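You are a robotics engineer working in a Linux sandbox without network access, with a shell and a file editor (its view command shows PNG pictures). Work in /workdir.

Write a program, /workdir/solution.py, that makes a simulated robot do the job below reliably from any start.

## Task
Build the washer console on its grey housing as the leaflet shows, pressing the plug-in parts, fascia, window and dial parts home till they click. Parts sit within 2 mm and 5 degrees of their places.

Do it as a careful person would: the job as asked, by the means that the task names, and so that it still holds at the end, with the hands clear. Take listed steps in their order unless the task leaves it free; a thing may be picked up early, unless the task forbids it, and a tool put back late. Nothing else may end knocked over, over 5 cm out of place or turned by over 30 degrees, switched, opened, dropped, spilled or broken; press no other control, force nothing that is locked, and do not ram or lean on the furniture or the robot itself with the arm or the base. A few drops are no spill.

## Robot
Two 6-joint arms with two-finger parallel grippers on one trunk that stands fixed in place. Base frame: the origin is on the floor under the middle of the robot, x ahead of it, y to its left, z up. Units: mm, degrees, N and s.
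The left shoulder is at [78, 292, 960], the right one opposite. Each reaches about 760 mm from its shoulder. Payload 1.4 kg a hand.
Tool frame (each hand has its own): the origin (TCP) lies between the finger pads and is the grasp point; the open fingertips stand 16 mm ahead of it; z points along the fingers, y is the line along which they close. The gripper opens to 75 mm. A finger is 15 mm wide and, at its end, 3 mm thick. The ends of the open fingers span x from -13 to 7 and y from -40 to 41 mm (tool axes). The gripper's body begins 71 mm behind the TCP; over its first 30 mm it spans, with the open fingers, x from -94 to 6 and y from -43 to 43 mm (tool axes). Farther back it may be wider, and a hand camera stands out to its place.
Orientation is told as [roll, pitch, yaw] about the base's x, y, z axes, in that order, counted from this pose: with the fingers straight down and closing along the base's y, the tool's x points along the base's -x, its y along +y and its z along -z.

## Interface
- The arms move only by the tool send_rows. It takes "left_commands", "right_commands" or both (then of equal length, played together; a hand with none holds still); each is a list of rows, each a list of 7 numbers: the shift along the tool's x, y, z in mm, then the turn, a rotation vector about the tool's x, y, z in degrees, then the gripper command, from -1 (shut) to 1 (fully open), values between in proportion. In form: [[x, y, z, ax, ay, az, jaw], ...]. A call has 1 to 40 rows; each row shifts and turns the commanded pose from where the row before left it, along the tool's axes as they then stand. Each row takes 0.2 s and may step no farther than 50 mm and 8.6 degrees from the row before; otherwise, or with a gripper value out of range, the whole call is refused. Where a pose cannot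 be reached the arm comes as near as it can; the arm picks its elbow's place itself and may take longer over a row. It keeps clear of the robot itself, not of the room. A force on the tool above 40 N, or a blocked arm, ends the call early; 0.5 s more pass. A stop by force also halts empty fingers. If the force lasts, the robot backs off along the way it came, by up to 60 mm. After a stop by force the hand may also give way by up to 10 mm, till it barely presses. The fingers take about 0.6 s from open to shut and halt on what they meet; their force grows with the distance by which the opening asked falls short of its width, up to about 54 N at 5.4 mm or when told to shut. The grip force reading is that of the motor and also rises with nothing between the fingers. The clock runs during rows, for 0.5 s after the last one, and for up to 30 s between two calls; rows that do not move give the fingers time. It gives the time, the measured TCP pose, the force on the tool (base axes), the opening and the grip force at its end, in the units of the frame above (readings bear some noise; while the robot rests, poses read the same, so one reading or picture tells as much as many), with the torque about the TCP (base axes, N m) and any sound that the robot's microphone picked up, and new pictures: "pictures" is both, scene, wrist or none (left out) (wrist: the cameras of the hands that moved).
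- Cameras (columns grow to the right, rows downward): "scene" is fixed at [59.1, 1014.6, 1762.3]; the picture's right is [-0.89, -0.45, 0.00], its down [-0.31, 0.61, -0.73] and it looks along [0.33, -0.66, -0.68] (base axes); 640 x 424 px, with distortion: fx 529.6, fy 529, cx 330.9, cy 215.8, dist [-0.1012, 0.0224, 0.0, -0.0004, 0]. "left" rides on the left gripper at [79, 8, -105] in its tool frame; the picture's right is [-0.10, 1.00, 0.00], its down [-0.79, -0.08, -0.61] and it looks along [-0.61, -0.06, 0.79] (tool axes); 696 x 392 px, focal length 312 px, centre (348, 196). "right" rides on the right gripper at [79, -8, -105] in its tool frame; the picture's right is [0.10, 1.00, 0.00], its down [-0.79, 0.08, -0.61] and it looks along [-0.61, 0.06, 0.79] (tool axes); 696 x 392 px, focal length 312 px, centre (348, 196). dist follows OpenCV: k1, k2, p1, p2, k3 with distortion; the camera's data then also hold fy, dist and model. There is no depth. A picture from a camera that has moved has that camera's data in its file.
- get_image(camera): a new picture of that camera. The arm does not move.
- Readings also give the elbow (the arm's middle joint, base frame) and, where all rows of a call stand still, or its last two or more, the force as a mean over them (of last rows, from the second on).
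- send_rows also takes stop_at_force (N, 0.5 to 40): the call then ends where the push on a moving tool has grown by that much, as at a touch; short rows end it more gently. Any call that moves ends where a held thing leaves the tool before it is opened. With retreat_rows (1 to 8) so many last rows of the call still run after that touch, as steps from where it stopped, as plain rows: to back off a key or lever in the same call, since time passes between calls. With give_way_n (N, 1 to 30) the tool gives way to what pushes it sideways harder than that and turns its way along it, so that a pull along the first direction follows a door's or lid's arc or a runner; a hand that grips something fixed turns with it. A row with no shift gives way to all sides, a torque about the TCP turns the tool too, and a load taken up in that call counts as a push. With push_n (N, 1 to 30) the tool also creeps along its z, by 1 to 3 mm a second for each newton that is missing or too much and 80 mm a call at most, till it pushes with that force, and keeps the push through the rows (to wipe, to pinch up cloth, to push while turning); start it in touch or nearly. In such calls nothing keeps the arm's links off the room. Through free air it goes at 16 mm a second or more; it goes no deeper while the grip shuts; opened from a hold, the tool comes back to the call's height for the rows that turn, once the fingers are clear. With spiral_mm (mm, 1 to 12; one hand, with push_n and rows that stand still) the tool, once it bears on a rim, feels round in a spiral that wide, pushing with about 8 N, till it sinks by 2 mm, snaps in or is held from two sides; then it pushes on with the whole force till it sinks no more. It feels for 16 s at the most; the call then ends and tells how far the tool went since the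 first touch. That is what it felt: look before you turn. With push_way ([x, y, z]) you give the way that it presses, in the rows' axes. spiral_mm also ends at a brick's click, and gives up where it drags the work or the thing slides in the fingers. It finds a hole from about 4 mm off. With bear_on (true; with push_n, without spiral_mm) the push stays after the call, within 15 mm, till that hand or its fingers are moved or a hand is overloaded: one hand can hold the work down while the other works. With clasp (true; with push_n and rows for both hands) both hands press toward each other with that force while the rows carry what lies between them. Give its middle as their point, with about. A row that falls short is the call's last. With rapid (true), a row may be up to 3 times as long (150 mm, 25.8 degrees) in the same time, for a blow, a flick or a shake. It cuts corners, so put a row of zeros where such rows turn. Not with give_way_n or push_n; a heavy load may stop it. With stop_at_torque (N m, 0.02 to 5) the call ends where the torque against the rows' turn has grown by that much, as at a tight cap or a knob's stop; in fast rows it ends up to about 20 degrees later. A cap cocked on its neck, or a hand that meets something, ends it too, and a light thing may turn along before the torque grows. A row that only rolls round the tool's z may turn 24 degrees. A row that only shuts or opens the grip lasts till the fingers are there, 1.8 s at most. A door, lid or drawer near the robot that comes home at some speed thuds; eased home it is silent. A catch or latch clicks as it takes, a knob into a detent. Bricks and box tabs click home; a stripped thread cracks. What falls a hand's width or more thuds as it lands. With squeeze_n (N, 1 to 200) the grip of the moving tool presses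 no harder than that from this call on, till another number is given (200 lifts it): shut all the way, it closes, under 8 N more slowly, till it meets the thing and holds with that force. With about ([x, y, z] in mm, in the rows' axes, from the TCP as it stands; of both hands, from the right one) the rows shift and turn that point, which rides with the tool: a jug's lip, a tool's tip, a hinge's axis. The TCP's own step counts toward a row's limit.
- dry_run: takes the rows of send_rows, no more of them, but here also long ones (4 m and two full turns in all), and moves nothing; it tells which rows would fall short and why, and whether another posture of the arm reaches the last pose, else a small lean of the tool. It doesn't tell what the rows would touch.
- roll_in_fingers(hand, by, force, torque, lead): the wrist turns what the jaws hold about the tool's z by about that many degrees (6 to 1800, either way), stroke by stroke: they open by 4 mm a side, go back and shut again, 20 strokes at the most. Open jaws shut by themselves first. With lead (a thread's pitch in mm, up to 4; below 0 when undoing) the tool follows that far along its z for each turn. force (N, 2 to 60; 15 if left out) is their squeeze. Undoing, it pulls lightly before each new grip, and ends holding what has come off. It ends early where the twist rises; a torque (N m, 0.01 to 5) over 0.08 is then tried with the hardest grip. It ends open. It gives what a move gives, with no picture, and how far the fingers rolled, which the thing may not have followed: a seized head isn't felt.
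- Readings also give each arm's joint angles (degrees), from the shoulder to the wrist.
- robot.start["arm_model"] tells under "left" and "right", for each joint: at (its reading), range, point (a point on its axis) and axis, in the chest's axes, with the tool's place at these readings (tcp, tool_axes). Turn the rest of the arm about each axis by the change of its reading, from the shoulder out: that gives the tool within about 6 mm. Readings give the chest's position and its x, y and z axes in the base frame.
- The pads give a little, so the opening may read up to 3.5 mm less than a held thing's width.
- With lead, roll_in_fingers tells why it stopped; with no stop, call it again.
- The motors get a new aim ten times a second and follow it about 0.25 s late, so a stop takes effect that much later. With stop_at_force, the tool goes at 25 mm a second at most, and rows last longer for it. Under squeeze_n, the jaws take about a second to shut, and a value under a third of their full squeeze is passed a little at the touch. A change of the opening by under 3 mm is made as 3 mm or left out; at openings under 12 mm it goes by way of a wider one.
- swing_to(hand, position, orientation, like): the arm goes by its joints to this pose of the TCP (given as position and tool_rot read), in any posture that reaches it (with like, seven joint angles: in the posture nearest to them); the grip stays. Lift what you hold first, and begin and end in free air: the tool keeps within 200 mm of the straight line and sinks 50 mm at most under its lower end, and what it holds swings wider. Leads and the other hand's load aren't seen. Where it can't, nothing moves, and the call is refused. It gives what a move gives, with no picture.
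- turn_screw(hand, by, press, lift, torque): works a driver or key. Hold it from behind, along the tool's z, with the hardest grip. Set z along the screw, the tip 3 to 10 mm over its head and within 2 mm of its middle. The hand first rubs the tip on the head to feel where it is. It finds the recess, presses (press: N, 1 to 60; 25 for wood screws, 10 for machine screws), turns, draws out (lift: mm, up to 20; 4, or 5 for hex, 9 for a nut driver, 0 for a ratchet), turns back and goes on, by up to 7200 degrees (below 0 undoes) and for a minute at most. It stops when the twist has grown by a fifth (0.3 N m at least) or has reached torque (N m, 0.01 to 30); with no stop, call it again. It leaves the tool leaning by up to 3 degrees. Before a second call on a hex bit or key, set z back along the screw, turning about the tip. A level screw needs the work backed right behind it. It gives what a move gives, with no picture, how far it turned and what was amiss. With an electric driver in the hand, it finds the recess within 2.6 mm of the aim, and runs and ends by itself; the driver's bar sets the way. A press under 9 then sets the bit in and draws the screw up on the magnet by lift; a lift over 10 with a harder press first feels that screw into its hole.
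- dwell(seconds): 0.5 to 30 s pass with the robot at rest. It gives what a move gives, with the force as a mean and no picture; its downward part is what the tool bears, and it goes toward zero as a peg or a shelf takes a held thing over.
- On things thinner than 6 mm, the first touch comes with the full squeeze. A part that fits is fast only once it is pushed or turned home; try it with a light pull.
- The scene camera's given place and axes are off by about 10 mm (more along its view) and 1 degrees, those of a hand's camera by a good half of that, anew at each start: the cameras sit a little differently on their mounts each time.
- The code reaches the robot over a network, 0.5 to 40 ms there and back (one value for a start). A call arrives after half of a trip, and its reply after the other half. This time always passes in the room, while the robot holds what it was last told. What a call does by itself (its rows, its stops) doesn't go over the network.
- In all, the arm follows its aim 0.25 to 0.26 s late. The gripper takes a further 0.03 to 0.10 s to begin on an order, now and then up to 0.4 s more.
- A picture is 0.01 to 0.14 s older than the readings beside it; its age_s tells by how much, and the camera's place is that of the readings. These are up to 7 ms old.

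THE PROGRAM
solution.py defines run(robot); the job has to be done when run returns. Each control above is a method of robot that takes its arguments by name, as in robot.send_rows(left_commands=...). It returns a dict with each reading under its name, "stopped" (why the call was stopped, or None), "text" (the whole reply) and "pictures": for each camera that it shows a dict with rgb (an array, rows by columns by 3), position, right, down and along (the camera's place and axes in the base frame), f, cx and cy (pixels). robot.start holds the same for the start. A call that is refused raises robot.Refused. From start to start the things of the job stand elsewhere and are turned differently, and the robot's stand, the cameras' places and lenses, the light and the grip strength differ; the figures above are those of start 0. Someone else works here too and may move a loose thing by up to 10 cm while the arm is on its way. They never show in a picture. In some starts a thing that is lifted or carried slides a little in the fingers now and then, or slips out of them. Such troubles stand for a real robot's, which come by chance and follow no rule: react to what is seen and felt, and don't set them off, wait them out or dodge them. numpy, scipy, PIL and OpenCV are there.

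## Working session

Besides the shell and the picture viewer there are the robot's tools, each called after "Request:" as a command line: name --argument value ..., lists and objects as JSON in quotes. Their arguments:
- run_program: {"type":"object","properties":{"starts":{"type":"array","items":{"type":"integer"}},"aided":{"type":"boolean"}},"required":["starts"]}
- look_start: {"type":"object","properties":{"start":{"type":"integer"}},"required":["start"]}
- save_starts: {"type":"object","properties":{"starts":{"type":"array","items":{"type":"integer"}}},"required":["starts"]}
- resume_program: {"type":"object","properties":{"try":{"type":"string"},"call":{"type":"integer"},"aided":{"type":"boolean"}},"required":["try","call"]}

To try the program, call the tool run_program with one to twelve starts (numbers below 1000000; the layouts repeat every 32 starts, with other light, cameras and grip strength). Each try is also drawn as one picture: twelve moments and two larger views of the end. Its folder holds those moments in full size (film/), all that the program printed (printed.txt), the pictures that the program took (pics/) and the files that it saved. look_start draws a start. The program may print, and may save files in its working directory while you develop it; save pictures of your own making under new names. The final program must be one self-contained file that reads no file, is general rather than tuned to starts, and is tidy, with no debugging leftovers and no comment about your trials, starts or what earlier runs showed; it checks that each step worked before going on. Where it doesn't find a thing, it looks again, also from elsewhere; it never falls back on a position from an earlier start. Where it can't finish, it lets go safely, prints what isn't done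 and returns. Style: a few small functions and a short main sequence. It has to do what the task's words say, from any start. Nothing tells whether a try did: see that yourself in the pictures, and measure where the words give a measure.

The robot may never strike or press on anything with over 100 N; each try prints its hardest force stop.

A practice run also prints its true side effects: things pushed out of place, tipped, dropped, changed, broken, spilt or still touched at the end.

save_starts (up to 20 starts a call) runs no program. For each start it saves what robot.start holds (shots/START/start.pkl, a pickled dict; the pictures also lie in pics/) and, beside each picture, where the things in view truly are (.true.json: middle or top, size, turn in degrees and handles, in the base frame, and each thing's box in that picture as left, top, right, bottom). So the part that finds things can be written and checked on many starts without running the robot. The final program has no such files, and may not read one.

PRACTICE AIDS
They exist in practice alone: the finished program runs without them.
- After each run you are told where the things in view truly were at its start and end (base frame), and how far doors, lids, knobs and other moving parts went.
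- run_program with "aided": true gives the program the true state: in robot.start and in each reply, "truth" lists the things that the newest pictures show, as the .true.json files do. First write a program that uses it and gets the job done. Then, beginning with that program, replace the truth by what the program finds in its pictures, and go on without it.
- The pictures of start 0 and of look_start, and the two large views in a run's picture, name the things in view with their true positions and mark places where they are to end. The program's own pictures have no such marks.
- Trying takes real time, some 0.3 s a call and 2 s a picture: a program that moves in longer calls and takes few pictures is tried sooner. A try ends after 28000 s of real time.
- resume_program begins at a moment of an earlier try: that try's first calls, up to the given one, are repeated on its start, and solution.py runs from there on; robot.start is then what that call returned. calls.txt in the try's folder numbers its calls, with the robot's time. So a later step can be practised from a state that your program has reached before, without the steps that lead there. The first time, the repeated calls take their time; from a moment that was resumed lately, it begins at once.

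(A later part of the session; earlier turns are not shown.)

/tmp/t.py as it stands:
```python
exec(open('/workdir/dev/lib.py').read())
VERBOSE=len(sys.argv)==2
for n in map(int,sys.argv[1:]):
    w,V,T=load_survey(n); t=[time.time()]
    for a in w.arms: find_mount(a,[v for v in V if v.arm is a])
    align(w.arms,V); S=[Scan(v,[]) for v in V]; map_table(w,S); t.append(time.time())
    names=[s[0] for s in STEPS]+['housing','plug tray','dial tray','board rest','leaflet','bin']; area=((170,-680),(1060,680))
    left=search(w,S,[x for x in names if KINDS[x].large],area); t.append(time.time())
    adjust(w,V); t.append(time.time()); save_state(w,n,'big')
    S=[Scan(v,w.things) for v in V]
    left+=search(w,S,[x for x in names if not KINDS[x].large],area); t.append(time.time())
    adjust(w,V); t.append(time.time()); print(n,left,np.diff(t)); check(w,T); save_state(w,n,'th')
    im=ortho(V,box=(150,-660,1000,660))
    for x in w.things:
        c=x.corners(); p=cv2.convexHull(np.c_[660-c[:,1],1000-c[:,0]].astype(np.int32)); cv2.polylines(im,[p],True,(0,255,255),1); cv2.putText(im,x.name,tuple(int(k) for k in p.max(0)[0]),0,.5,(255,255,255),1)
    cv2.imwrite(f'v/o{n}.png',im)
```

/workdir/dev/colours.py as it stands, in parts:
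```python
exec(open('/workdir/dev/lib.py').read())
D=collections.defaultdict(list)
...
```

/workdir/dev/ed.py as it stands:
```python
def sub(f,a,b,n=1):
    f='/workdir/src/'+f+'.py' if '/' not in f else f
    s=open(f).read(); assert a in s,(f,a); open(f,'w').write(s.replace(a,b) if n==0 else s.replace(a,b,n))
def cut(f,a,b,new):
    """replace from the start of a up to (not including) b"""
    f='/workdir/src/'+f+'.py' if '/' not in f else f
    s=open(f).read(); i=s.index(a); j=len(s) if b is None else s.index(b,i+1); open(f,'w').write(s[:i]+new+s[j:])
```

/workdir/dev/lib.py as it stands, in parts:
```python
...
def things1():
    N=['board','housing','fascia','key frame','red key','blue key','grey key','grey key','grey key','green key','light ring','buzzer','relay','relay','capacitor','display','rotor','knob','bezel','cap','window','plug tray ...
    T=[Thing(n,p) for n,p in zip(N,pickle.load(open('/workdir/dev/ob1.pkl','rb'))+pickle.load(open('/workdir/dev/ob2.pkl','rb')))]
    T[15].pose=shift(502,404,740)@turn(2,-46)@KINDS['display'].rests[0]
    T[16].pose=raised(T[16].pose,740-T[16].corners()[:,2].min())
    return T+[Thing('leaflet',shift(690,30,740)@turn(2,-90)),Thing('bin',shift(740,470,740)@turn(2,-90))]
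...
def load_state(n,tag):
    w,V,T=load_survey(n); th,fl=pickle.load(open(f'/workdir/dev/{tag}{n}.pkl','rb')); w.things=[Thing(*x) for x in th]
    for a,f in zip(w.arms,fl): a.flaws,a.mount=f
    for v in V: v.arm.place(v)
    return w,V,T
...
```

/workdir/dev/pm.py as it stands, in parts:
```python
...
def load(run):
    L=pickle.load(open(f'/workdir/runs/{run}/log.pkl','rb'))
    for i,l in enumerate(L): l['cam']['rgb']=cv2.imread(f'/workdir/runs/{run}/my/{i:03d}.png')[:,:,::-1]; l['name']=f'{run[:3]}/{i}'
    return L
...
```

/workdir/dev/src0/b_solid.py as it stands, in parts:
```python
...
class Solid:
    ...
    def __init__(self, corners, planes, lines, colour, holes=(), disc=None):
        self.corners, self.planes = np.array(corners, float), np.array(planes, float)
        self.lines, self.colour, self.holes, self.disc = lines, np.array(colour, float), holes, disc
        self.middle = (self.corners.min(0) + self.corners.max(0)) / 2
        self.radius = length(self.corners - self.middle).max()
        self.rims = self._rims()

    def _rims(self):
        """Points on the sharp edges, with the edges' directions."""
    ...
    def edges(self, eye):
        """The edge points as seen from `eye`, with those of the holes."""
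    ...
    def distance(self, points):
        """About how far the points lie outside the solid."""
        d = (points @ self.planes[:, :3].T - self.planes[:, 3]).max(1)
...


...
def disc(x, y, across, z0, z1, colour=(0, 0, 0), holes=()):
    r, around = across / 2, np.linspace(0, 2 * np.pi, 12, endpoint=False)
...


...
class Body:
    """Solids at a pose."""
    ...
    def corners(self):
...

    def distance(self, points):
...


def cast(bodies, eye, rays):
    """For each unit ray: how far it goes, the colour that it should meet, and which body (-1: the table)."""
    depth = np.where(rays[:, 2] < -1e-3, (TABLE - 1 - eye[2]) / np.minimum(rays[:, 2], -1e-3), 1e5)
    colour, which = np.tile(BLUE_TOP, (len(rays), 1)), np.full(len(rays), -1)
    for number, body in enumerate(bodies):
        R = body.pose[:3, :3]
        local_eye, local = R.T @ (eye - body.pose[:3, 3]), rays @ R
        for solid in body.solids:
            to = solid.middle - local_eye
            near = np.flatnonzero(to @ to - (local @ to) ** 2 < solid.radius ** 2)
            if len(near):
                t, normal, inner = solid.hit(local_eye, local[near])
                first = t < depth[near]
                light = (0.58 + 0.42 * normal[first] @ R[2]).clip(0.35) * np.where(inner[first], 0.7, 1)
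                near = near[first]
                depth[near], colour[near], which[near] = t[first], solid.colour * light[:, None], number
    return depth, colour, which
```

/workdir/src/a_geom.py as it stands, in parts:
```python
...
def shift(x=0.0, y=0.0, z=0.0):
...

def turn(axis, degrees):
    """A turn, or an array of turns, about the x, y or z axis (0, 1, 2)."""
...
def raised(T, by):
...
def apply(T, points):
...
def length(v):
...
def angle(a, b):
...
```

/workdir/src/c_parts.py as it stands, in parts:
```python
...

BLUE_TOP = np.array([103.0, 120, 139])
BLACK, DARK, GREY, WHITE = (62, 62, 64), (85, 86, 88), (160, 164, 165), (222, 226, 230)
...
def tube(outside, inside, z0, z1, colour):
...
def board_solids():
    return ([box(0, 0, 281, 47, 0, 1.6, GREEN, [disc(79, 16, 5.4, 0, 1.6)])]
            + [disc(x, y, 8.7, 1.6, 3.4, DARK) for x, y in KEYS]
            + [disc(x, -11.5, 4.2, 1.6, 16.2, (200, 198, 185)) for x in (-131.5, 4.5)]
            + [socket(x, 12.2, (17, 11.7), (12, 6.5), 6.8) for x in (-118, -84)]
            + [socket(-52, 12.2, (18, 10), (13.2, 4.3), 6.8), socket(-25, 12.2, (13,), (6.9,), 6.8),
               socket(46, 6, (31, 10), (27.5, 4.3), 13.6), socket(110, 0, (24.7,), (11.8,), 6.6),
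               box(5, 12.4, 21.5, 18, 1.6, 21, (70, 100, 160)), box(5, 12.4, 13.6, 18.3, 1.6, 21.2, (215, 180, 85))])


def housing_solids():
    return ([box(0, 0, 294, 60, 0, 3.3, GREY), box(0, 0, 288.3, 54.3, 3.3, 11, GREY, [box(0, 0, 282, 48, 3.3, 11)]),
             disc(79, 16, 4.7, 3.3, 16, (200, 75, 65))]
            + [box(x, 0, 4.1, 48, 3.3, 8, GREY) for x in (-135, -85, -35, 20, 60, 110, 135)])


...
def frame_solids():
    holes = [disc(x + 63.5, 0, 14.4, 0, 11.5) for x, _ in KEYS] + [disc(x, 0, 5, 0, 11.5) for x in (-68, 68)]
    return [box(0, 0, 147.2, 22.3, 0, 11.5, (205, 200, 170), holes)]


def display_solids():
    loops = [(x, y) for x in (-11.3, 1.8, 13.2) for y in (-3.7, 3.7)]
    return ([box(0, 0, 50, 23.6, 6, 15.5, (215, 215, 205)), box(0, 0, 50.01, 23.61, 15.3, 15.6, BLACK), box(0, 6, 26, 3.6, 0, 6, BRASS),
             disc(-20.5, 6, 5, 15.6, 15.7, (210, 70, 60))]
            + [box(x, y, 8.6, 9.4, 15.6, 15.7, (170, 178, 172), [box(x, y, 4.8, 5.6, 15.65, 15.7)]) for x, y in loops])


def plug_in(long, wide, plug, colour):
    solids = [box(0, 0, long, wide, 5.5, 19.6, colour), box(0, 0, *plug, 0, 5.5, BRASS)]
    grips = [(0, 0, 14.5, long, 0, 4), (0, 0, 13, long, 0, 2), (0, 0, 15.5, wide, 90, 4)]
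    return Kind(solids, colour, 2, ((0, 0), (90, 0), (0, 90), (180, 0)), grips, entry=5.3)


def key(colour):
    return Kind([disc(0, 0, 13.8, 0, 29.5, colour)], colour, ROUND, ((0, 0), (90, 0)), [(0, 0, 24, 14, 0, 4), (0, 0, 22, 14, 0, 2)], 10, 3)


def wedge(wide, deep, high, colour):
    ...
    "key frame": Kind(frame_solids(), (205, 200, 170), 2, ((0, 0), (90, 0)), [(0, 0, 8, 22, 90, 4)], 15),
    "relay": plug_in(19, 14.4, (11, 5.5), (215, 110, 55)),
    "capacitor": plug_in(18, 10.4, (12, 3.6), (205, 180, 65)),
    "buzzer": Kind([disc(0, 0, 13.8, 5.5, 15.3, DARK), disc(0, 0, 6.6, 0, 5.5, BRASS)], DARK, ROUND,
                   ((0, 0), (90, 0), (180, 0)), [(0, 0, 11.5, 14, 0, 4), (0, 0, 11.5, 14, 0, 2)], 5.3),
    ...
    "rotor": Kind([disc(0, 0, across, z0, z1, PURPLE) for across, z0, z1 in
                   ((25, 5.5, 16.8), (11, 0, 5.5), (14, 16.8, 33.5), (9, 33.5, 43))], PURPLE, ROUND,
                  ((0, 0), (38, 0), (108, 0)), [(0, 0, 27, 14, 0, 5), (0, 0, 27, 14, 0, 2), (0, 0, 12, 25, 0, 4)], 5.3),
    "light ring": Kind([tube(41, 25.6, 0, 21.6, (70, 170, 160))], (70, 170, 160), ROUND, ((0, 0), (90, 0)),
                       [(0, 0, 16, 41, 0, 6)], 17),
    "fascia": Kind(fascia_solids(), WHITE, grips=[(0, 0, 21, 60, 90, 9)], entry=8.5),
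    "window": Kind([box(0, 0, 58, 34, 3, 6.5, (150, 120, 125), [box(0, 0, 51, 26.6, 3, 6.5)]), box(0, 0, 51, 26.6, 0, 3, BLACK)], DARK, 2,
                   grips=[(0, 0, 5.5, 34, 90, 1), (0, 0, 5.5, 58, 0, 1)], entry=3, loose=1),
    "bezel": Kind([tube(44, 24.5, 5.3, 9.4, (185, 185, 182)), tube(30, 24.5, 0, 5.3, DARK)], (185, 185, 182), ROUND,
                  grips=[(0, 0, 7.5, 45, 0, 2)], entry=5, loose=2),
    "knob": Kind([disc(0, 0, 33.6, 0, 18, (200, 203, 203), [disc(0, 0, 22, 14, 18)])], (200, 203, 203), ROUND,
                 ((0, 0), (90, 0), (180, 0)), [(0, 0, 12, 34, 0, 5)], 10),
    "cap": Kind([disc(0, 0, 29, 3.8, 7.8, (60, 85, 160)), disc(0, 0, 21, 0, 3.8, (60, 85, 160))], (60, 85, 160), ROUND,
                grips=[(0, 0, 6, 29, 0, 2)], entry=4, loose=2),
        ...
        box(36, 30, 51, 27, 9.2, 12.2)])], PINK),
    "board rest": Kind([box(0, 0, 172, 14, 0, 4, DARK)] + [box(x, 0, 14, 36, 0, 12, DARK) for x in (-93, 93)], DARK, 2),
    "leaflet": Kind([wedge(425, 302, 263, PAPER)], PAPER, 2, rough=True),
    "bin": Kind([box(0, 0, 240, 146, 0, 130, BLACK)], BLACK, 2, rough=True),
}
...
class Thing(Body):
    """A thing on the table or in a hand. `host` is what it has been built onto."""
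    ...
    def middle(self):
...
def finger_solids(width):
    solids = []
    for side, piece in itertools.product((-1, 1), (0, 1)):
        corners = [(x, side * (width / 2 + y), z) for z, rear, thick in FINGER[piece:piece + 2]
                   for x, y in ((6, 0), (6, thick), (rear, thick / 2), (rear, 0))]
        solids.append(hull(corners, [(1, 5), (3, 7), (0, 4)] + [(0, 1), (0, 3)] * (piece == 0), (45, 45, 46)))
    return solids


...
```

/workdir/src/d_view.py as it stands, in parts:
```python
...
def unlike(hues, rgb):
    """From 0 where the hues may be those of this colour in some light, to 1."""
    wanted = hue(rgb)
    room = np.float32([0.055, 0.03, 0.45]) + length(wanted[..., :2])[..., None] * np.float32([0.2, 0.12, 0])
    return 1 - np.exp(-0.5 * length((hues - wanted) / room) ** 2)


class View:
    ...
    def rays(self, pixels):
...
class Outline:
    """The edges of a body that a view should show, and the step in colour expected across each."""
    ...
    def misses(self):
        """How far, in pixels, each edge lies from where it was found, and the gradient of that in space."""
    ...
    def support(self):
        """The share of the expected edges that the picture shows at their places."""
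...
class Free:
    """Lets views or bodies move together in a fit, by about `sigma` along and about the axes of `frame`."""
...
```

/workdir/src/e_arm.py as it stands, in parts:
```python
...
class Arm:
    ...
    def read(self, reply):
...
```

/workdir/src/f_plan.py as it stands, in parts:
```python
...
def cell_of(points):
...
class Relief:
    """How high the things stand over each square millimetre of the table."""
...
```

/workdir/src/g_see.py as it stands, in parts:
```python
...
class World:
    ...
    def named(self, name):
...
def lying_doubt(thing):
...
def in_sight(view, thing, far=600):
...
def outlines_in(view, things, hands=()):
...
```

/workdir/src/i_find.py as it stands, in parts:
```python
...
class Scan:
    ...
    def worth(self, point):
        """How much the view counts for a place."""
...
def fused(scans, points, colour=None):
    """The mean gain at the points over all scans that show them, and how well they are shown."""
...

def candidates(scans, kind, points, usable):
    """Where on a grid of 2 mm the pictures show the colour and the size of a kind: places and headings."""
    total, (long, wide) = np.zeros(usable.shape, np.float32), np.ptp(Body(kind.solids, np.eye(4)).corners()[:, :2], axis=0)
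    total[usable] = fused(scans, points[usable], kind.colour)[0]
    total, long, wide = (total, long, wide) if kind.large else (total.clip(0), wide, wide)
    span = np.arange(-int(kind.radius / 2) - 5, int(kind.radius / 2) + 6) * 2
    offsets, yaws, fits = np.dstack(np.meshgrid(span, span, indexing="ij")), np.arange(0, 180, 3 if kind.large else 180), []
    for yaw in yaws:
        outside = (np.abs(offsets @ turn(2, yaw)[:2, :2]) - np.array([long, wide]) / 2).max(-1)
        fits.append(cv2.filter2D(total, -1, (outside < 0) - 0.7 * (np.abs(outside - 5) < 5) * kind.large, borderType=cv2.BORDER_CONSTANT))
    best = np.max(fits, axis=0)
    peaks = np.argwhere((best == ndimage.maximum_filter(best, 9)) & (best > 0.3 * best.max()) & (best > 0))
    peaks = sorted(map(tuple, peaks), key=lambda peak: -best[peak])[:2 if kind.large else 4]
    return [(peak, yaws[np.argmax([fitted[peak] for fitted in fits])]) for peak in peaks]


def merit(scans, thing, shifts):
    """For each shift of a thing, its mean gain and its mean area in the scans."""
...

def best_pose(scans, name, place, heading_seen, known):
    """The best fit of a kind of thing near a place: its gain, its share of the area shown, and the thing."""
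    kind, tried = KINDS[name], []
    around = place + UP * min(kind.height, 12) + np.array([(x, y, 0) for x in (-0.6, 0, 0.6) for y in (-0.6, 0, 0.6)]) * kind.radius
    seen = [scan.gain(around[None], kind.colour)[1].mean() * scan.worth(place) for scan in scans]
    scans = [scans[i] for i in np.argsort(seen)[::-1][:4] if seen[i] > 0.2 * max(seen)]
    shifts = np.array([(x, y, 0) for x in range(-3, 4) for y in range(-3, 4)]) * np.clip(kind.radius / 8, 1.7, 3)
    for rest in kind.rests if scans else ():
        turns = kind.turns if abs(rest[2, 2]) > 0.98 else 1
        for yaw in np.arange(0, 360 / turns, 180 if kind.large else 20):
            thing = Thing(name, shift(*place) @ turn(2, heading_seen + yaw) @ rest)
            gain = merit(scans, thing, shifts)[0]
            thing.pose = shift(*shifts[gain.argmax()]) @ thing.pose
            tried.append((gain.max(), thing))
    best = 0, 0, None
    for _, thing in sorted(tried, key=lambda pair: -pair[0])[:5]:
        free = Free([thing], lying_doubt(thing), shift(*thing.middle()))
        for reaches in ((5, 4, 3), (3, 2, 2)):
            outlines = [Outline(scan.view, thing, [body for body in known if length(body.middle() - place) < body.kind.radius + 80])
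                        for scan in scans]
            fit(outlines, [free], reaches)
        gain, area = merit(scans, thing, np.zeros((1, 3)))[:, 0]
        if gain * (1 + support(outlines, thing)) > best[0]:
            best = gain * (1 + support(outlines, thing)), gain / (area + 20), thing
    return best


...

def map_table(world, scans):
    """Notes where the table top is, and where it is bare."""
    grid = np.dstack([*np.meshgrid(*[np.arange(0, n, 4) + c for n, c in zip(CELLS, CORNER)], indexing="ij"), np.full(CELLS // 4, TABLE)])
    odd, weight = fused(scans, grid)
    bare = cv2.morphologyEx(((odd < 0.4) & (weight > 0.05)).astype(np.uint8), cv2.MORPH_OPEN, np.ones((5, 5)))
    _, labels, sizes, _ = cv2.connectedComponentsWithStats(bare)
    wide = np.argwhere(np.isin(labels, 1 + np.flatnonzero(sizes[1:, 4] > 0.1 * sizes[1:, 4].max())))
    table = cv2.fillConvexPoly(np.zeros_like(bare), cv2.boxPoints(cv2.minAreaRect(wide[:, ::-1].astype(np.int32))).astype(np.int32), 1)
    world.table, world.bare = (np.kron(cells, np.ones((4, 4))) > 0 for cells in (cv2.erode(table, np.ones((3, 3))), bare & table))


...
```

View /workdir/v/a.png

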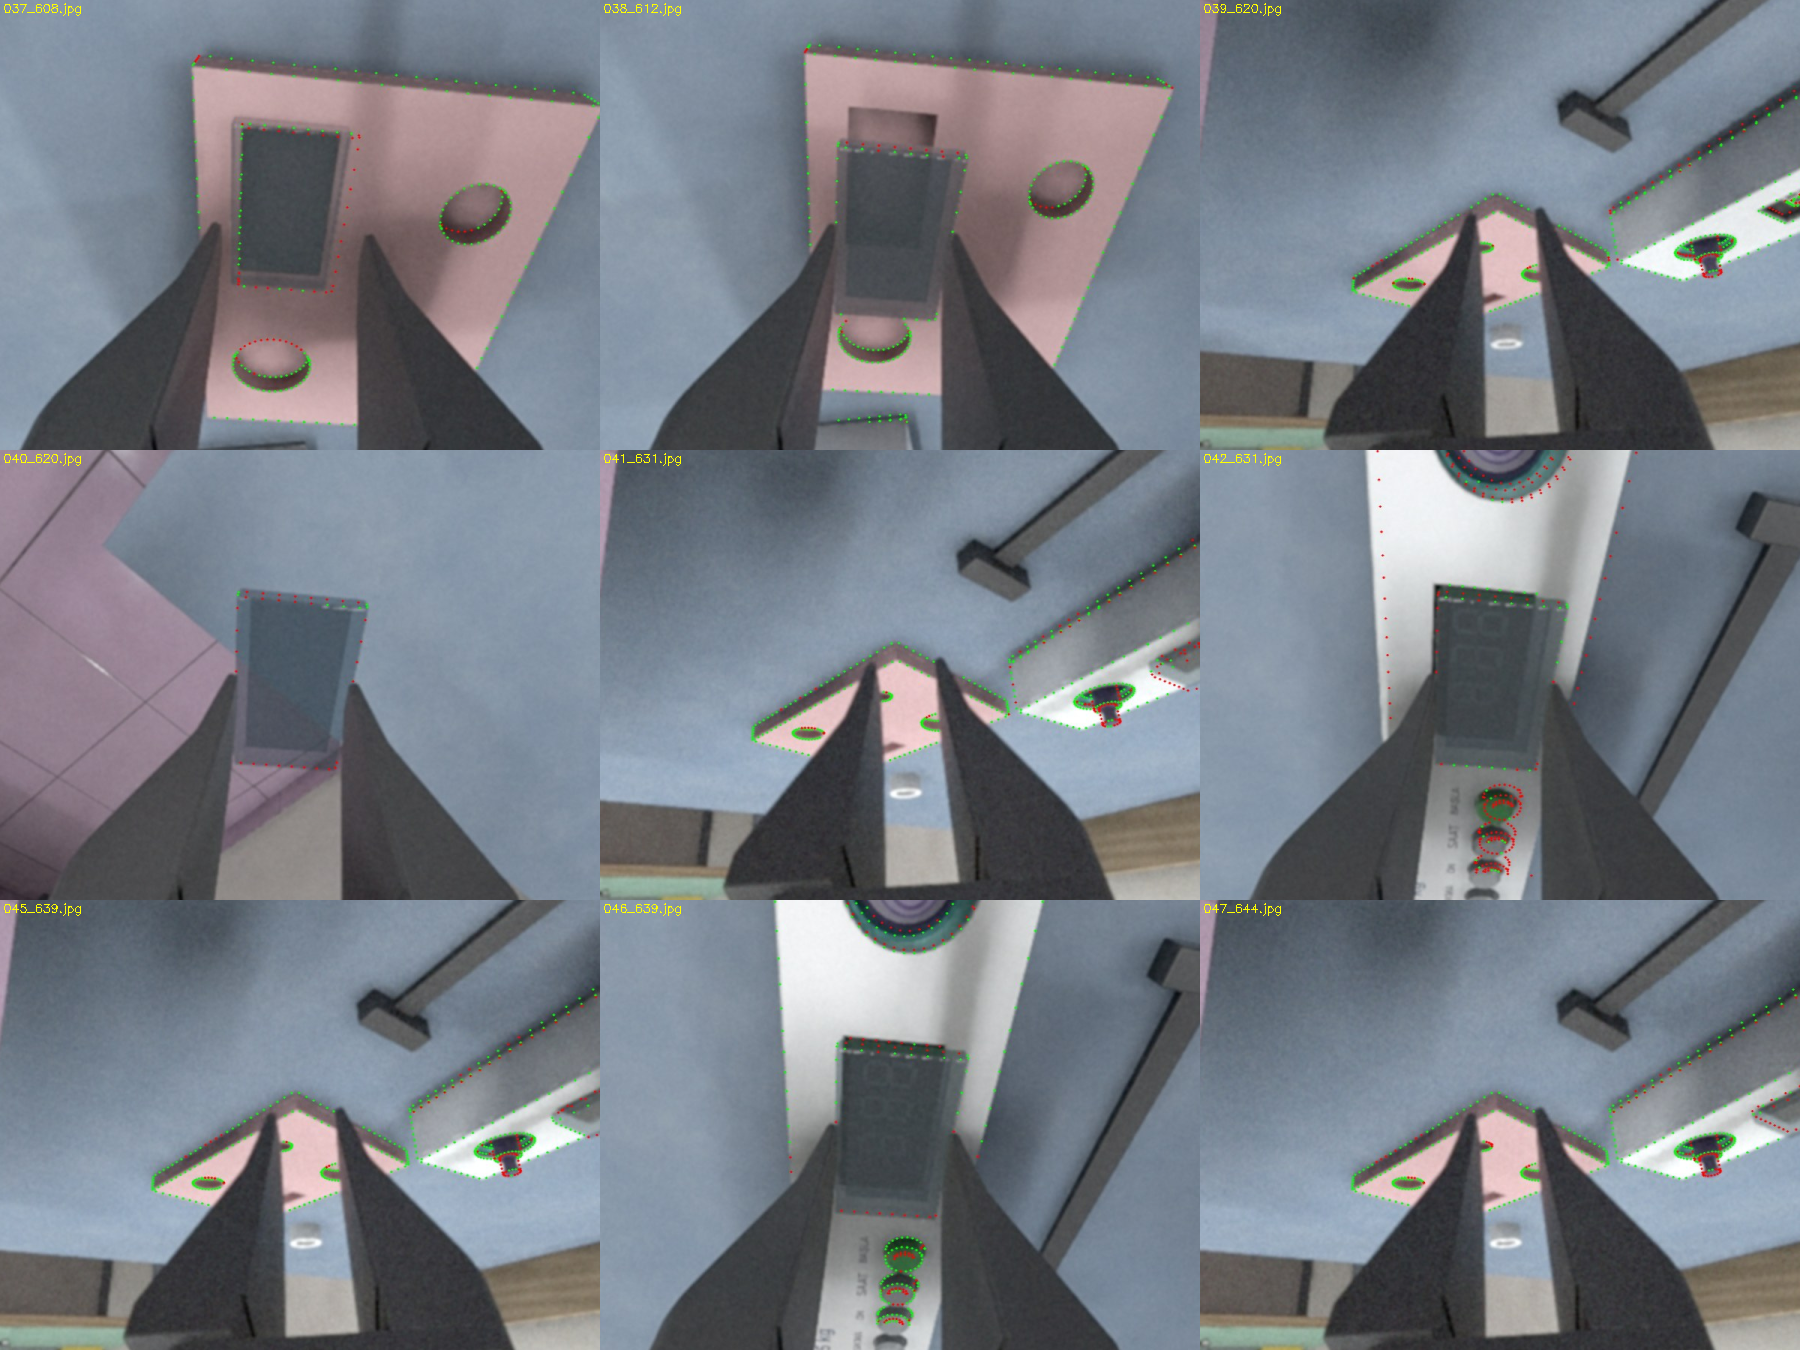

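```bash
cd /workdir && python3 - <<'EOF'
exec(open('/workdir/dev/ed.py').read())
cut('b_solid',"def cast(",None,'''def cast(bodies, eye, rays):
    """For each unit ray: how far it goes, the colour that it should meet, and which body (-1: the table)."""
    depth = np.where(rays[:, 2] < -1e-3, (TABLE - 1 - eye[2]) / np.minimum(rays[:, 2], -1e-3), 1e5)
    colour, which = np.tile(BLUE_TOP, (len(rays), 1)), np.full(len(rays), -1)
    for number, body in sorted(enumerate(bodies), key=lambda pair: pair[1].solids[0].clear):
        R, behind = body.pose[:3, :3], depth.copy() if body.solids[0].clear else depth
        local_eye, local = R.T @ (eye - body.pose[:3, 3]), rays @ R
        for solid in body.solids:
            to = solid.middle - local_eye
            near = np.flatnonzero(to @ to - (local @ to) ** 2 < solid.radius ** 2)
            if len(near):
                t, normal, inner = solid.hit(local_eye, local[near])
                first = t < behind[near]
                up, near = (normal[first] @ R[2]).clip(-0.2)[:, None], near[first]
                light = (SIDE_LIGHT + (1 - SIDE_LIGHT) * up) * np.where(inner[first], 0.75, 1)[:, None]
                colour[near] += (solid.colour * light - colour[near]) * (0.6 if solid.clear else 1)
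                depth[near], which[near] = t[first], number
    return depth, colour, which
''')
sub('b_solid',"        self.rims = self._rims()","        self.rims, self.clear = self._rims(), colour == SMOKED")
cut('c_parts',"BLUE_TOP =","KEYS =",'''BLUE_TOP, SIDE_LIGHT = np.array([103.0, 120, 139]), np.array([0.42, 0.445, 0.47])
BLACK, DARK, GREY, WHITE = (45, 46, 46), (61, 63, 63), (134, 139, 140), (222, 226, 227)
PAPER, CREAM, CHROME, SMOKED = (230, 226, 208), (214, 212, 193), (175, 177, 175), (55, 65, 70)
BRASS, PINK, GREEN, PURPLE = (160, 138, 75), (200, 159, 161), (58, 105, 72), (78, 69, 102)
ORANGE, YELLOW, TEAL, NAVY, SLATE = (198, 112, 57), (203, 182, 66), (94, 182, 178), (60, 83, 133), (86, 90, 92)
KEY_COLOURS = {"red": (177, 64, 62), "blue": (60, 101, 168), "grey": (141, 146, 150), "green": (68, 152, 86)}
''')
for a,b in (("(205, 200, 170)","CREAM"),("(215, 110, 55)","ORANGE"),("(205, 180, 65)","YELLOW"),("(70, 170, 160)","TEAL"),("(60, 85, 160)","NAVY"),("(185, 185, 182)","CHROME"),("(200, 203, 203)","WHITE"),("(215, 215, 205)","(200, 200, 195)"),("(200, 75, 65)",'KEY_COLOURS["red"]'),("(210, 70, 60)",'KEY_COLOURS["red"]'),("(200, 198, 185)","CREAM"),("(70, 100, 160)","NAVY"),("(215, 180, 85)","(195, 160, 75)")): sub('c_parts',a,b,0)
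sub('c_parts',"[box(0, 0, 58, 34, 3, 6.5, (150, 120, 125), [box(0, 0, 51, 26.6, 3, 6.5)]), box(0, 0, 51, 26.6, 0, 3, BLACK)]","[box(0, 0, 58, 34, 3, 6.5, SMOKED), box(0, 0, 51, 26.6, 0, 3, SMOKED)]")
sub('c_parts',"[disc(0, 0, 13.8, 5.5, 15.3, DARK), disc(0, 0, 6.6, 0, 5.5, BRASS)], DARK","[disc(0, 0, 13.8, 5.5, 15.3, SLATE), disc(0, 0, 6.6, 0, 5.5, BRASS)], SLATE")
sub('c_parts',"tube(30, 24.5, 0, 5.3, DARK)","tube(30, 24.5, 0, 5.3, CHROME)")
sub('c_parts',"(45, 45, 46)","(60, 60, 60)")
EOF
cat > dev/shape.py <<'EOF'
exec(open('/workdir/dev/lib.py').read())
MOD={
'grey key':(lambda d,h:[disc(0,0,d,0,h,KEY_COLOURS['grey'])],[13.8,29.5]),
'red key':(lambda d,h:[disc(0,0,d,0,h,KEY_COLOURS['red'])],[13.8,29.5]),
'rotor':(lambda d0,d1,d2,d3,z0,z1,z2,z3:[disc(0,0,a,b,c,PURPLE) for a,b,c in ((d0,z0,z1),(d1,0,z0),(d2,z1,z2),(d3,z2,z3))],[25,11,14,9,5.5,16.8,33.5,43]),
'knob':(lambda d,h,i,z:[disc(0,0,d,0,h,WHITE,[disc(0,0,i,z,h)])],[33.6,18,22,14]),
'cap':(lambda d,z,h,i:[disc(0,0,d,z,h,NAVY),disc(0,0,i,0,z,NAVY)],[29,3.8,7.8,21]),
'bezel':(lambda d,i,z,h,s:[tube(d,i,z,h,CHROME),tube(s,i,0,z,CHROME)],[44,24.5,5.3,9.4,30]),
'light ring':(lambda d,i,h:[tube(d,i,0,h,TEAL)],[41,25.6,21.6]),
'buzzer':(lambda d,z,h,p:[disc(0,0,d,z,h,SLATE),disc(0,0,p,0,z,BRASS)],[13.8,5.5,15.3,6.6]),
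'relay':(lambda l,w,z,h,a,b:[box(0,0,l,w,z,h,ORANGE),box(0,0,a,b,0,z,BRASS)],[19,14.4,5.5,19.6,11,5.5]),
'capacitor':(lambda l,w,z,h,a,b:[box(0,0,l,w,z,h,YELLOW),box(0,0,a,b,0,z,BRASS)],[18,10.4,5.5,19.6,12,3.6]),
'window':(lambda l,w,z,h,a,b:[box(0,0,l,w,z,h,SMOKED),box(0,0,a,b,0,z,SMOKED)],[58,34,3,6.5,51,26.6]),
'board rest':(lambda l,w,h,x,a,b,c:[box(0,0,l,w,0,h,DARK)]+[box(s*x,0,a,b,0,c,DARK) for s in(-1,1)],[172,14,4,93,14,36,12]),
'leaflet':(lambda a,b,c:[wedge(a,b,c,PAPER)],[425,302,263]),
'bin':(lambda a,b,c:[box(0,0,a,b,0,c,BLACK)],[240,146,130]),
}
W=[]
for n in (3,0,5,7,8,12,18,31):
    w,V,T=load_state(n,'gt'); good=[x for x in w.things if not x.kind.rough]
    for r in ((3,2),(2,2)):
        fit([o for v in V for o in outlines_in(v,good)],[Free([v],np.array([.6,.6,.6,.15,.15,.15]),v.pose) for v in V]+[Free([x],np.array([1,1,.1,1,1,5 if not x.kind.large else .1])*[1,1,1,*[1 if x.name=='rotor' else .1]*2,1],shift(*x.middle())) for x in good],r)
    W.append((n,w,V))
for name in sys.argv[1].split(','):
    f,p=MOD[name]; p=np.array(p,float); p0=p.copy()
    for reach in (3,3,2,2,2,2) if not KINDS[name].rough else (12,12,8,8,5,4,3):
        H=np.eye(len(p))/(4 if not KINDS[name].rough else 400); g=H@(p-p0); ms=[]; tl=[]
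        for n,w,V in W:
            for x in w.named(name):
                x.solids=f(*p); low=lambda S:Body(S,x.pose).corners()[:,2].min()
                floor=749.2 if name=='window' else 740
                x.pose=raised(x.pose,floor-low(x.solids))
                O=[Outline(v,x,[y for y in w.things if y is not x and length(y.middle()-x.middle())<y.kind.radius+x.kind.radius+50]) for v in V if in_sight(v,x,450 if not x.kind.rough else 700)]; O=[o for o in O if len(o.local)>3]
                sig=np.array([2,2,.01,*[3 if name=='rotor' else .1]*2,5]); fit(O,[Free([x],sig,shift(*x.middle()))],(reach,reach)); tl.append(angle(x.pose[:3,2],UP))
                A=np.diag(np.r_[sig**-2.,np.zeros(len(p))]); b=np.zeros(6+len(p)); var=[f(*(p+e*1e-3)) for e in np.eye(len(p))]
                for o in O:
                    miss,pts,gr=o.misses(); eye=apply(inv(x.pose),o.view.pose[:3,3]); E=lambda S:np.vstack([s.edges(eye) for s in S]); base=E(x.solids)
                    idx=np.abs(base[None]-np.c_[o.local,o.along][:,None]).sum(2).argmin(1); J=[gr,np.radians(np.cross(pts-x.middle(),gr))]
                    for S in var:
                        e=E(S); J.append(np.sum(((e-base)[idx,:3]@x.pose[:3,:3].T-UP*(low(S)-low(x.solids)))*gr,1)[:,None]*1e3 if e.shape==base.shape else 0*miss[:,None])
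                    J=np.hstack(J); wt=o.weight/(1+(miss/(reach/2.5))**2)**2/.49; A+=J.T@(J*wt[:,None]); b+=J.T@(wt*miss); ms.append(o.support())
                K=A[6:,:6]@np.linalg.inv(A[:6,:6]); H+=A[6:,6:]-K@A[:6,6:]; g+=b[6:]-K@b[:6]
        p-=np.linalg.solve(H,g)
    print(name,p0,'->',p,'sd',np.diag(np.linalg.inv(H))**.5,'support',np.mean(ms).round(2),np.round(tl) if name=='rotor' else '',flush=True)
EOF
export OMP_NUM_THREADS=1 OPENBLAS_NUM_THREADS=1; python3 dev/shape.py 'grey key,red key,rotor,knob,cap,bezel,leaflet' > /tmp/o1 & python3 dev/shape.py 'light ring,buzzer,relay,capacitor,window,board rest,bin' > /tmp/o2; wait; cat /tmp/o1 /tmp/o2
```

```text
grey key [13.8 29.5] -> [13.28 28.24] sd [0.02 0.03] support 0.68 
red key [13.8 29.5] -> [13.39 28.23] sd [0.04 0.05] support 0.8 
rotor [25.  11.  14.   9.   5.5 16.8 33.5 43. ] -> [25.   11.01 13.63  9.    5.43 16.19 32.93 42.24] sd [2.   0.17 0.11 2.   0.08 0.09 0.1  0.11] support 0.52 [107. 108. 106. 109. 104. 107. 106. 107.]
knob [33.6 18.  22.  14. ] -> [33.58 18.08 22.44 13.07] sd [0.05 0.06 0.06 0.11] support 0.78 
cap [29.   3.8  7.8 21. ] -> [29.    1.83  8.45 21.  ] sd [2.   0.14 0.09 2.  ] support 0.67 
bezel [44.  24.5  5.3  9.4 30. ] -> [44.  24.5  5.3  9.4 30. ] sd [2. 2. 2. 2. 2.] support nan 
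leaflet [425. 302. 263.] -> [420.78 293.08 262.92] sd [0.05 0.37 0.08] support 0.68 
light ring [41.  25.6 21.6] -> [41.   25.5  21.53] sd [2.   0.06 0.04] support 0.75 
buzzer [13.8  5.5 15.3  6.6] -> [13.82  5.54 15.55  6.02] sd [0.05 0.12 0.07 0.15] support 0.68 
relay [19.  14.4  5.5 19.6 11.   5.5] -> [18.68 14.33  5.18 18.92 11.34  4.17] sd [0.04 0.04 0.05 0.05 0.1  0.15] support 0.74 
capacitor [18.  10.4  5.5 19.6 12.   3.6] -> [17.72 10.25  5.42 19.25 12.24  2.2 ] sd [0.07 0.06 0.08 0.08 0.18 0.21] support 0.73 
window [58.  34.   3.   6.5 51.  26.6] -> [58.   31.86  2.44  8.3  53.1  29.99] sd [2.   0.11 0.12 0.1  0.11 0.12] support 0.64 
board rest [172.  14.   4.  93.  14.  36.  12.] -> [169.37  11.7    4.    89.99  11.38  35.17  10.92] sd [0.31 0.06 0.06 0.04 0.08 0.07 0.05] support 0.75 
bin [240. 146. 130.] -> [217.03 139.81 130.  ] sd [ 0.34  0.12 20.  ] support 0.31 
numpy/_core/fromnumeric.py:3860: RuntimeWarning: Mean of empty slice.
  return _methods._mean(a, axis=axis, dtype=dtype,
numpy/_core/_methods.py:144: RuntimeWarning: invalid value encountered in scalar divide
  ret = ret.dtype.type(ret / rcount)
```

```bash
cd /workdir && python3 - <<'EOF'
exec(open('/workdir/dev/lib.py').read())
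w,V,T=load_state(0,'gt'); x=w.named('bezel')[0]; print(x.pose,[len(Outline(v,x).local) for v in V],[in_sight(v,x,450) for v in V])
print([len(o.local) for v in V for o in outlines_in(v,w.things) if o.body is x])
print([y.name for y in w.things if y is not x and length(y.middle()-x.middle())<y.kind.radius+x.kind.radius+50])
EOF
```

```text
[[   0.34   -0.94    0.    422.34]
 [   0.94    0.34    0.02 -105.66]
 [  -0.02   -0.      1.    739.77]
 [   0.      0.      0.      1.  ]] [153, 134, 39, 140, 0, 0, 120, 0, 0, 0, 0, 85, 152, 0, 154, 131, 0, 9, 0, 191] [np.False_, np.False_, np.False_, np.False_, np.False_, np.True_, np.True_, np.False_, np.False_, np.False_, np.False_, np.True_, np.True_, np.False_, np.True_, np.True_, np.False_, np.True_, np.False_, np.True_]
[153, 134, 39, 140, 120, 85, 152, 154, 131, 9, 191]
['dial tray', 'board']
```

```bash
cd /workdir && sed -i 's/for n in (3,0,5,7,8,12,18,31):/for n in eval(os.environ.get("N","3,0,5,7,8,12,18,31")):/' dev/shape.py && N=0,5 python3 dev/shape.py bezel;  N=0,5 python3 dev/shape.py cap,bezel; grep -n "^'bezel'" dev/shape.py
```

```text
bezel [44.  24.5  5.3  9.4 30. ] -> [44.   24.02  9.61  9.61 24.04] sd [2.   0.11 0.1  0.15 0.16] support 0.37 
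cap [29.   3.8  7.8 21. ] -> [29.    3.06  8.68 21.  ] sd [2.   0.25 0.12 2.  ] support 0.61 
bezel [44.  24.5  5.3  9.4 30. ] -> [44.   24.02  9.61  9.61 24.04] sd [2.   0.11 0.1  0.15 0.16] support 0.37 
8:'bezel':(lambda d,i,z,h,s:[tube(d,i,z,h,CHROME),tube(s,i,0,z,CHROME)],[44,24.5,5.3,9.4,30]),
```

```bash
cd /workdir && python3 - <<'EOF'
exec(open('/workdir/dev/ed.py').read())
sub('c_parts',"disc(0, 0, 13.8, 0, 29.5, colour)","disc(0, 0, 13.5, 0, 28.4, colour)")
sub('c_parts',"((25, 5.5, 16.8), (11, 0, 5.5), (14, 16.8, 33.5), (9, 33.5, 43))","((25, 5.5, 16.3), (11, 0, 5.5), (13.7, 16.3, 33), (9, 33, 42.4))")
sub('c_parts',"disc(0, 0, 22, 14, 18)","disc(0, 0, 22.4, 13.3, 18)")
sub('c_parts',"disc(0, 0, 29, 3.8, 7.8, NAVY), disc(0, 0, 21, 0, 3.8, NAVY)","disc(0, 0, 29, 3.8, 8.3, NAVY), disc(0, 0, 21, 0, 3.8, NAVY)")
sub('c_parts',"box(0, 0, long, wide, 5.5, 19.6, colour), box(0, 0, *plug, 0, 5.5, BRASS)","box(0, 0, long, wide, 5.4, 19.3, colour), box(0, 0, *plug, 0, 5.4, BRASS)")
sub('c_parts',"plug_in(19, 14.4, (11, 5.5)","plug_in(18.7, 14.3, (11.3, 4.6)")
sub('c_parts',"plug_in(18, 10.4, (12, 3.6)","plug_in(17.8, 10.3, (12.2, 2.8)")
sub('c_parts',"[box(0, 0, 172, 14, 0, 4, DARK)] + [box(x, 0, 14, 36, 0, 12, DARK) for x in (-93, 93)]","[box(0, 0, 169, 12, 0, 4, DARK)] + [box(x, 0, 11.6, 35.4, 0, 11.4, DARK) for x in (-90, 90)]")
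sub('c_parts',"wedge(425, 302, 263","wedge(421, 294, 263")
sub('c_parts',"box(0, 0, 240, 146, 0, 130","box(0, 0, 230, 142, 0, 130")
sub('c_parts',"[tube(44, 24.5, 5.3, 9.4, CHROME), tube(30, 24.5, 0, 5.3, CHROME)], CHROME, ROUND,\n                  grips","[tube(44, 24.2, 5.3, 9.3, MIRROR), tube(44.01, 24.2, 9.3, 9.5, CHROME), tube(30, 24.2, 0, 5.3, MIRROR)],\n                  CHROME, ROUND, grips")
sub('c_parts',"KEY_COLOURS =","MIRROR = tuple(0.9 * BLUE_TOP / SIDE_LIGHT)\nKEY_COLOURS =")
sub('c_parts',"SMOKED)], DARK, 2","SMOKED)], SMOKED, 2")
sub('d_view',"np.float32([0.055, 0.03, 0.45]) + length(wanted[..., :2])[..., None] * np.float32([0.2, 0.12, 0])","np.float32([0.055, 0.03, 0.5]) + length(wanted[..., :2])[..., None] * np.float32([0.25, 0.18, 0])")
cut('i_find',"def best_pose(","def map_table(",'''def refined(scans, thing, doubt, known):
    """Fits a thing to the edges in the scans. Gives how well it then explains them, from 0 to 1."""
    near = [body for body in known if length(body.middle() - thing.middle()) < body.kind.radius + 80]
    free = Free([thing], doubt, shift(*thing.middle()))
    for reaches in ((5, 4, 3), (3, 2, 2)):
        outlines = [Outline(scan.view, thing, near) for scan in scans]
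        fit(outlines, [free], reaches)
    gain, area = merit(scans, thing, np.zeros((1, 3)))[:, 0]
    thing.dbg = gain / (area + 20), support(outlines, thing)
    return max(gain / (area + 20), 0) ** 0.5 * support(outlines, thing)


def best_pose(scans, name, place, heading_seen, known):
    """The best fit of a kind of thing near a place: its score and the thing."""
    kind, tried = KINDS[name], []
    around = place + UP * min(kind.height, 12) + np.array([(x, y, 0) for x in (-0.6, 0, 0.6) for y in (-0.6, 0, 0.6)]) * kind.radius
    seen = [scan.gain(around[None], kind.colour)[1].mean() * scan.worth(place) for scan in scans]
    scans = [scans[i] for i in np.argsort(seen)[::-1][:4] if seen[i] > 0.2 * max(seen)]
    shifts = np.array([(x, y, 0) for x in range(-3, 4) for y in range(-3, 4)]) * np.clip(kind.radius / 8, 1.7, 3)
    for rest in kind.rests if scans else ():
        turns = kind.turns if abs(rest[2, 2]) > 0.98 else 1
        for yaw in np.arange(0, 360 / turns, 180 if kind.large else 20):
            thing = Thing(name, shift(*place) @ turn(2, heading_seen + yaw) @ rest)
            gain = merit(scans, thing, shifts)[0]
            thing.pose = shift(*shifts[gain.argmax()]) @ thing.pose
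            tried.append((gain.max(), thing))
    fits = [(refined(scans, thing, lying_doubt(thing), known), thing)
            for gain, thing in sorted(tried, key=lambda pair: -pair[0])[:6] if gain > 0]
    return max(fits, key=lambda pair: pair[0], default=(0, None))


def search(world, scans, names, area):
    """Looks for things in an area of the table, and adds those that it finds to the world. Gives the names left."""
    left, grid = list(names), np.dstack(np.meshgrid(*[np.arange(a, b, 2.0) for a, b in zip(*area)], indexing="ij"))
    order = sorted(set(names), key=lambda name: -KINDS[name].bulk)
    for _, some in itertools.groupby(order, lambda name: KINDS[name].large and name):
        some, fits, usable = list(some), [], world.table[cell_of(grid)]
        under = [thing for thing in world.things if not (KINDS[some[0]].large or thing.kind.rough)]
        floor = np.dstack([grid, ndimage.median_filter(Relief(under).top[cell_of(grid)], 5)])
        if not KINDS[some[0]].large:
            usable &= fused(scans, floor + 5 * UP)[0] > 0.25
        for name in some:
            new = [best_pose(scans, name, floor[cell] + lift * UP, yaw, world.things) for lift in KINDS[name].lifts
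                   for cell, yaw in candidates(scans, KINDS[name], floor + (lift + KINDS[name].level) * UP, usable, names.count(name) + 3)]
            print(name,[(round(f[0],2),*np.round(f[1].dbg,2).tolist(),f[1].middle().round()) for f in new if f[1]]) if VERBOSE else 0
            fits += new
        found = []
        for score, thing in sorted(fits, key=lambda pair: -pair[0]):
            if score > 0.15 and thing.name in left and not any(overlap(thing, other) for other in found):
                found.append(thing)
                left.remove(thing.name)
                thing.score = score
        world.things += found
        for scan, thing in itertools.product(scans, found):
            scan.add(thing)
    return left


def overlap(a, b):
    return min(a.distance(b.middle()[None])[0], b.distance(a.middle()[None])[0]) < 2


''')
sub('i_find',"def candidates(scans, kind, points, usable):","def candidates(scans, kind, points, usable, count):")
sub('i_find',"[:2 if kind.large else 4]","[:2 if kind.large else count]")
sub('i_find',"cv2.erode(table, np.ones((3, 3)))","cv2.erode(table, np.ones((5, 5)))")
EOF
cat >> dev/lib.py <<'EOF'
def against(w,n):
    G=[Thing(*x) for x in pickle.load(open(f'/workdir/dev/gt{n}.pkl','rb'))[0]]; out=[]
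    for g in G:
        c=w.named(g.name)
        if not c: out.append('MISSING '+g.name); continue
        x=min(c,key=lambda x:length(x.middle()-g.middle())); e=x.middle()-g.middle(); a=angle(x.pose[:3,2],g.pose[:3,2]); b=angle(x.pose[:3,0],g.pose[:3,0]); b=0 if g.kind.turns>2 else min(b,180-b) if g.kind.turns==2 else b
        if length(e)>3 or a>8 or b>8: out.append(f'{g.name} {e} {a:.0f} {b:.0f}')
    print('  ',*out,'| low:',[(x.name,round(x.score,2)) for x in w.things if x.score<.5],sep=' ; ')
EOF
sed -i 's/check(w,T); save_state/against(w,n); save_state/' /tmp/t.py
export OMP_NUM_THREADS=1 OPENBLAS_NUM_THREADS=1; python3 /tmp/t.py 3 0 5 7 > /tmp/o1 & python3 /tmp/t.py 8 12 18 31 >/tmp/o2; wait; cat /tmp/o1 /tmp/o2
```

```text
3 ['board rest', 'buzzer', 'grey key', 'grey key', 'window', 'bezel'] [ 5.18 28.87  4.9  29.14  6.51]
   ; leaflet [-7.47  8.59 -0.  ] 0 0 ; bin [-6.29  1.12  0.03] 0 0 ; knob [0.03 0.05 0.07] 180 0 ; MISSING bezel ; grey key [  36.9  -100.94   -0.15] 1 0 ; grey key [ -19.13 -201.68   -0.24] 0 0 ; MISSING buzzer ; MISSING window ; | low: ; [('leaflet', np.float64(0.36)), ('bin', np.float64(0.18)), ('fascia', np.float64(0.42)), ('housing', np.float64(0.41)), ('board', np.float64(0.35)), ('grey key', np.float64(0.45)), ('blue key', np.float64(0.4)), ('red key', np.float64(0.39)), ('green key', np.float64(0.34)), ('relay', np.float64(0.32)), ('rotor', np.float64(0.3)), ('cap', np.float64(0.23))]
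0 ['board rest', 'bin', 'display', 'grey key', 'grey key', 'window', 'bezel'] [ 4.86 26.2   4.81 26.99  5.11]
   ; leaflet [-8.    1.57  0.01] 0 0 ; MISSING bin ; MISSING bezel ; grey key [135.89 377.03  -7.53] 90 0 ; grey key [-200.82  511.94   -7.62] 91 0 ; grey key [120.65 200.22  -7.56] 90 0 ; MISSING display ; MISSING window ; | low: ; [('leaflet', np.float64(0.28)), ('fascia', np.float64(0.38)), ('housing', np.float64(0.42)), ('board', np.float64(0.35)), ('key frame', np.float64(0.4)), ('light ring', np.float64(0.46)), ('cap', np.float64(0.39)), ('rotor', np.float64(0.33)), ('grey key', np.float64(0.17))]
5 ['board rest', 'grey key', 'grey key', 'window', 'bezel'] [ 4.36 28.18  4.9  26.92  6.45]
   ; leaflet [-8.25 -1.81  0.03] 0 0 ; bin [-4.73 -4.3   0.02] 0 1 ; knob [-0.27  0.11  0.02] 180 0 ; MISSING bezel ; grey key [15.8  98.55 -0.06] 0 0 ; grey key [ -0.26 370.85  -0.06] 0 0 ; buzzer [ -2.51 -46.37  -1.12] 92 0 ; MISSING window ; | low: ; [('leaflet', np.float64(0.28)), ('bin', np.float64(0.16)), ('fascia', np.float64(0.25)), ('housing', np.float64(0.38)), ('plug tray', np.float64(0.49)), ('board', np.float64(0.27)), ('key frame', np.float64(0.43)), ('capacitor', np.float64(0.47)), ('rotor', np.float64(0.39)), ('blue key', np.float64(0.37)), ('cap', np.float64(0.3)), ('buzzer', np.float64(0.16))]
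7 ['bin', 'display', 'grey key', 'grey key', 'window', 'bezel'] [ 4.32 29.84  4.82 30.47  6.16]
   ; leaflet [-8.21 -1.59  0.03] 0 0 ; MISSING bin ; MISSING bezel ; grey key [348.94 130.22  -7.56] 90 0 ; grey key [331.9  581.58  -7.48] 90 0 ; grey key [238.77 465.7   -7.54] 90 0 ; buzzer [295.88 244.6   -0.7 ] 89 0 ; MISSING display ; MISSING window ; | low: ; [('leaflet', np.float64(0.47)), ('board', np.float64(0.42)), ('capacitor', np.float64(0.45)), ('knob', np.float64(0.44)), ('light ring', np.float64(0.43)), ('green key', np.float64(0.41)), ('rotor', np.float64(0.33)), ('grey key', np.float64(0.2)), ('buzzer', np.float64(0.18))]
8 ['board rest', 'bin', 'display', 'grey key', 'grey key', 'grey key', 'window', 'bezel'] [ 5.17 29.16  4.86 32.28  6.24]
   ; leaflet [-7.91  2.16 -0.03] 0 0 ; MISSING bin ; MISSING bezel ; MISSING grey key ; MISSING grey key ; MISSING grey key ; relay [-5.72 -0.82  2.3 ] 90 2 ; MISSING display ; buzzer [145.46 107.46   0.02] 0 0 ; MISSING window ; | low: ; [('leaflet', np.float64(0.34)), ('fascia', np.float64(0.39)), ('housing', np.float64(0.44)), ('board', np.float64(0.3)), ('key frame', np.float64(0.49)), ('relay', np.float64(0.49)), ('relay', np.float64(0.49)), ('blue key', np.float64(0.49)), ('green key', np.float64(0.47)), ('light ring', np.float64(0.41)), ('cap', np.float64(0.4)), ('capacitor', np.float64(0.4)), ('rotor', np.float64(0.29)), ('buzzer', np.float64(0.15))]
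12 ['board rest', 'bin', 'display', 'grey key', 'grey key', 'grey key', 'window'] [ 4.94 27.96  4.1  28.92  5.76]
   ; MISSING bin ; MISSING board rest ; knob [0.01 0.02 0.2 ] 180 0 ; red key [ 8.48 -1.65 -7.61] 89 0 ; MISSING grey key ; MISSING grey key ; MISSING grey key ; buzzer [-278.04  262.64    0.11] 0 0 ; MISSING display ; MISSING window ; | low: ; [('leaflet', np.float64(0.25)), ('fascia', np.float64(0.46)), ('board', np.float64(0.39)), ('bezel', np.float64(0.5)), ('cap', np.float64(0.49)), ('green key', np.float64(0.48)), ('relay', np.float64(0.48)), ('blue key', np.float64(0.45)), ('light ring', np.float64(0.45)), ('capacitor', np.float64(0.42)), ('rotor', np.float64(0.36)), ('red key', np.float64(0.2)), ('buzzer', np.float64(0.18))]
18 ['board rest', 'bin', 'display', 'grey key', 'grey key', 'window', 'bezel'] [ 4.71 28.42  4.79 31.26  5.93]
   ; leaflet [-8.56  6.92  0.05] 0 0 ; MISSING bin ; MISSING bezel ; grey key [205.29  35.37  -7.66] 90 0 ; grey key [283.53 360.51  -7.52] 90 0 ; grey key [171.36 415.06  -7.53] 90 0 ; buzzer [ 177.01 -141.93   -0.06] 179 0 ; MISSING display ; MISSING window ; | low: ; [('leaflet', np.float64(0.43)), ('housing', np.float64(0.45)), ('plug tray', np.float64(0.47)), ('board', np.float64(0.34)), ('key frame', np.float64(0.43)), ('cap', np.float64(0.48)), ('blue key', np.float64(0.47)), ('capacitor', np.float64(0.44)), ('relay', np.float64(0.43)), ('rotor', np.float64(0.29)), ('buzzer', np.float64(0.19)), ('grey key', np.float64(0.16))]
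31 ['board rest', 'bin', 'buzzer', 'display', 'grey key', 'grey key', 'grey key', 'window', 'bezel'] [ 4.58 29.28  4.92 33.12  6.28]
   ; leaflet [-9.65  1.92  0.03] 0 0 ; MISSING bin ; MISSING bezel ; MISSING grey key ; MISSING grey key ; MISSING grey key ; MISSING buzzer ; MISSING display ; MISSING window ; | low: ; [('leaflet', np.float64(0.36)), ('fascia', np.float64(0.34)), ('housing', np.float64(0.49)), ('plug tray', np.float64(0.43)), ('board', np.float64(0.31)), ('blue key', np.float64(0.49)), ('relay', np.float64(0.39)), ('rotor', np.float64(0.34))]
```

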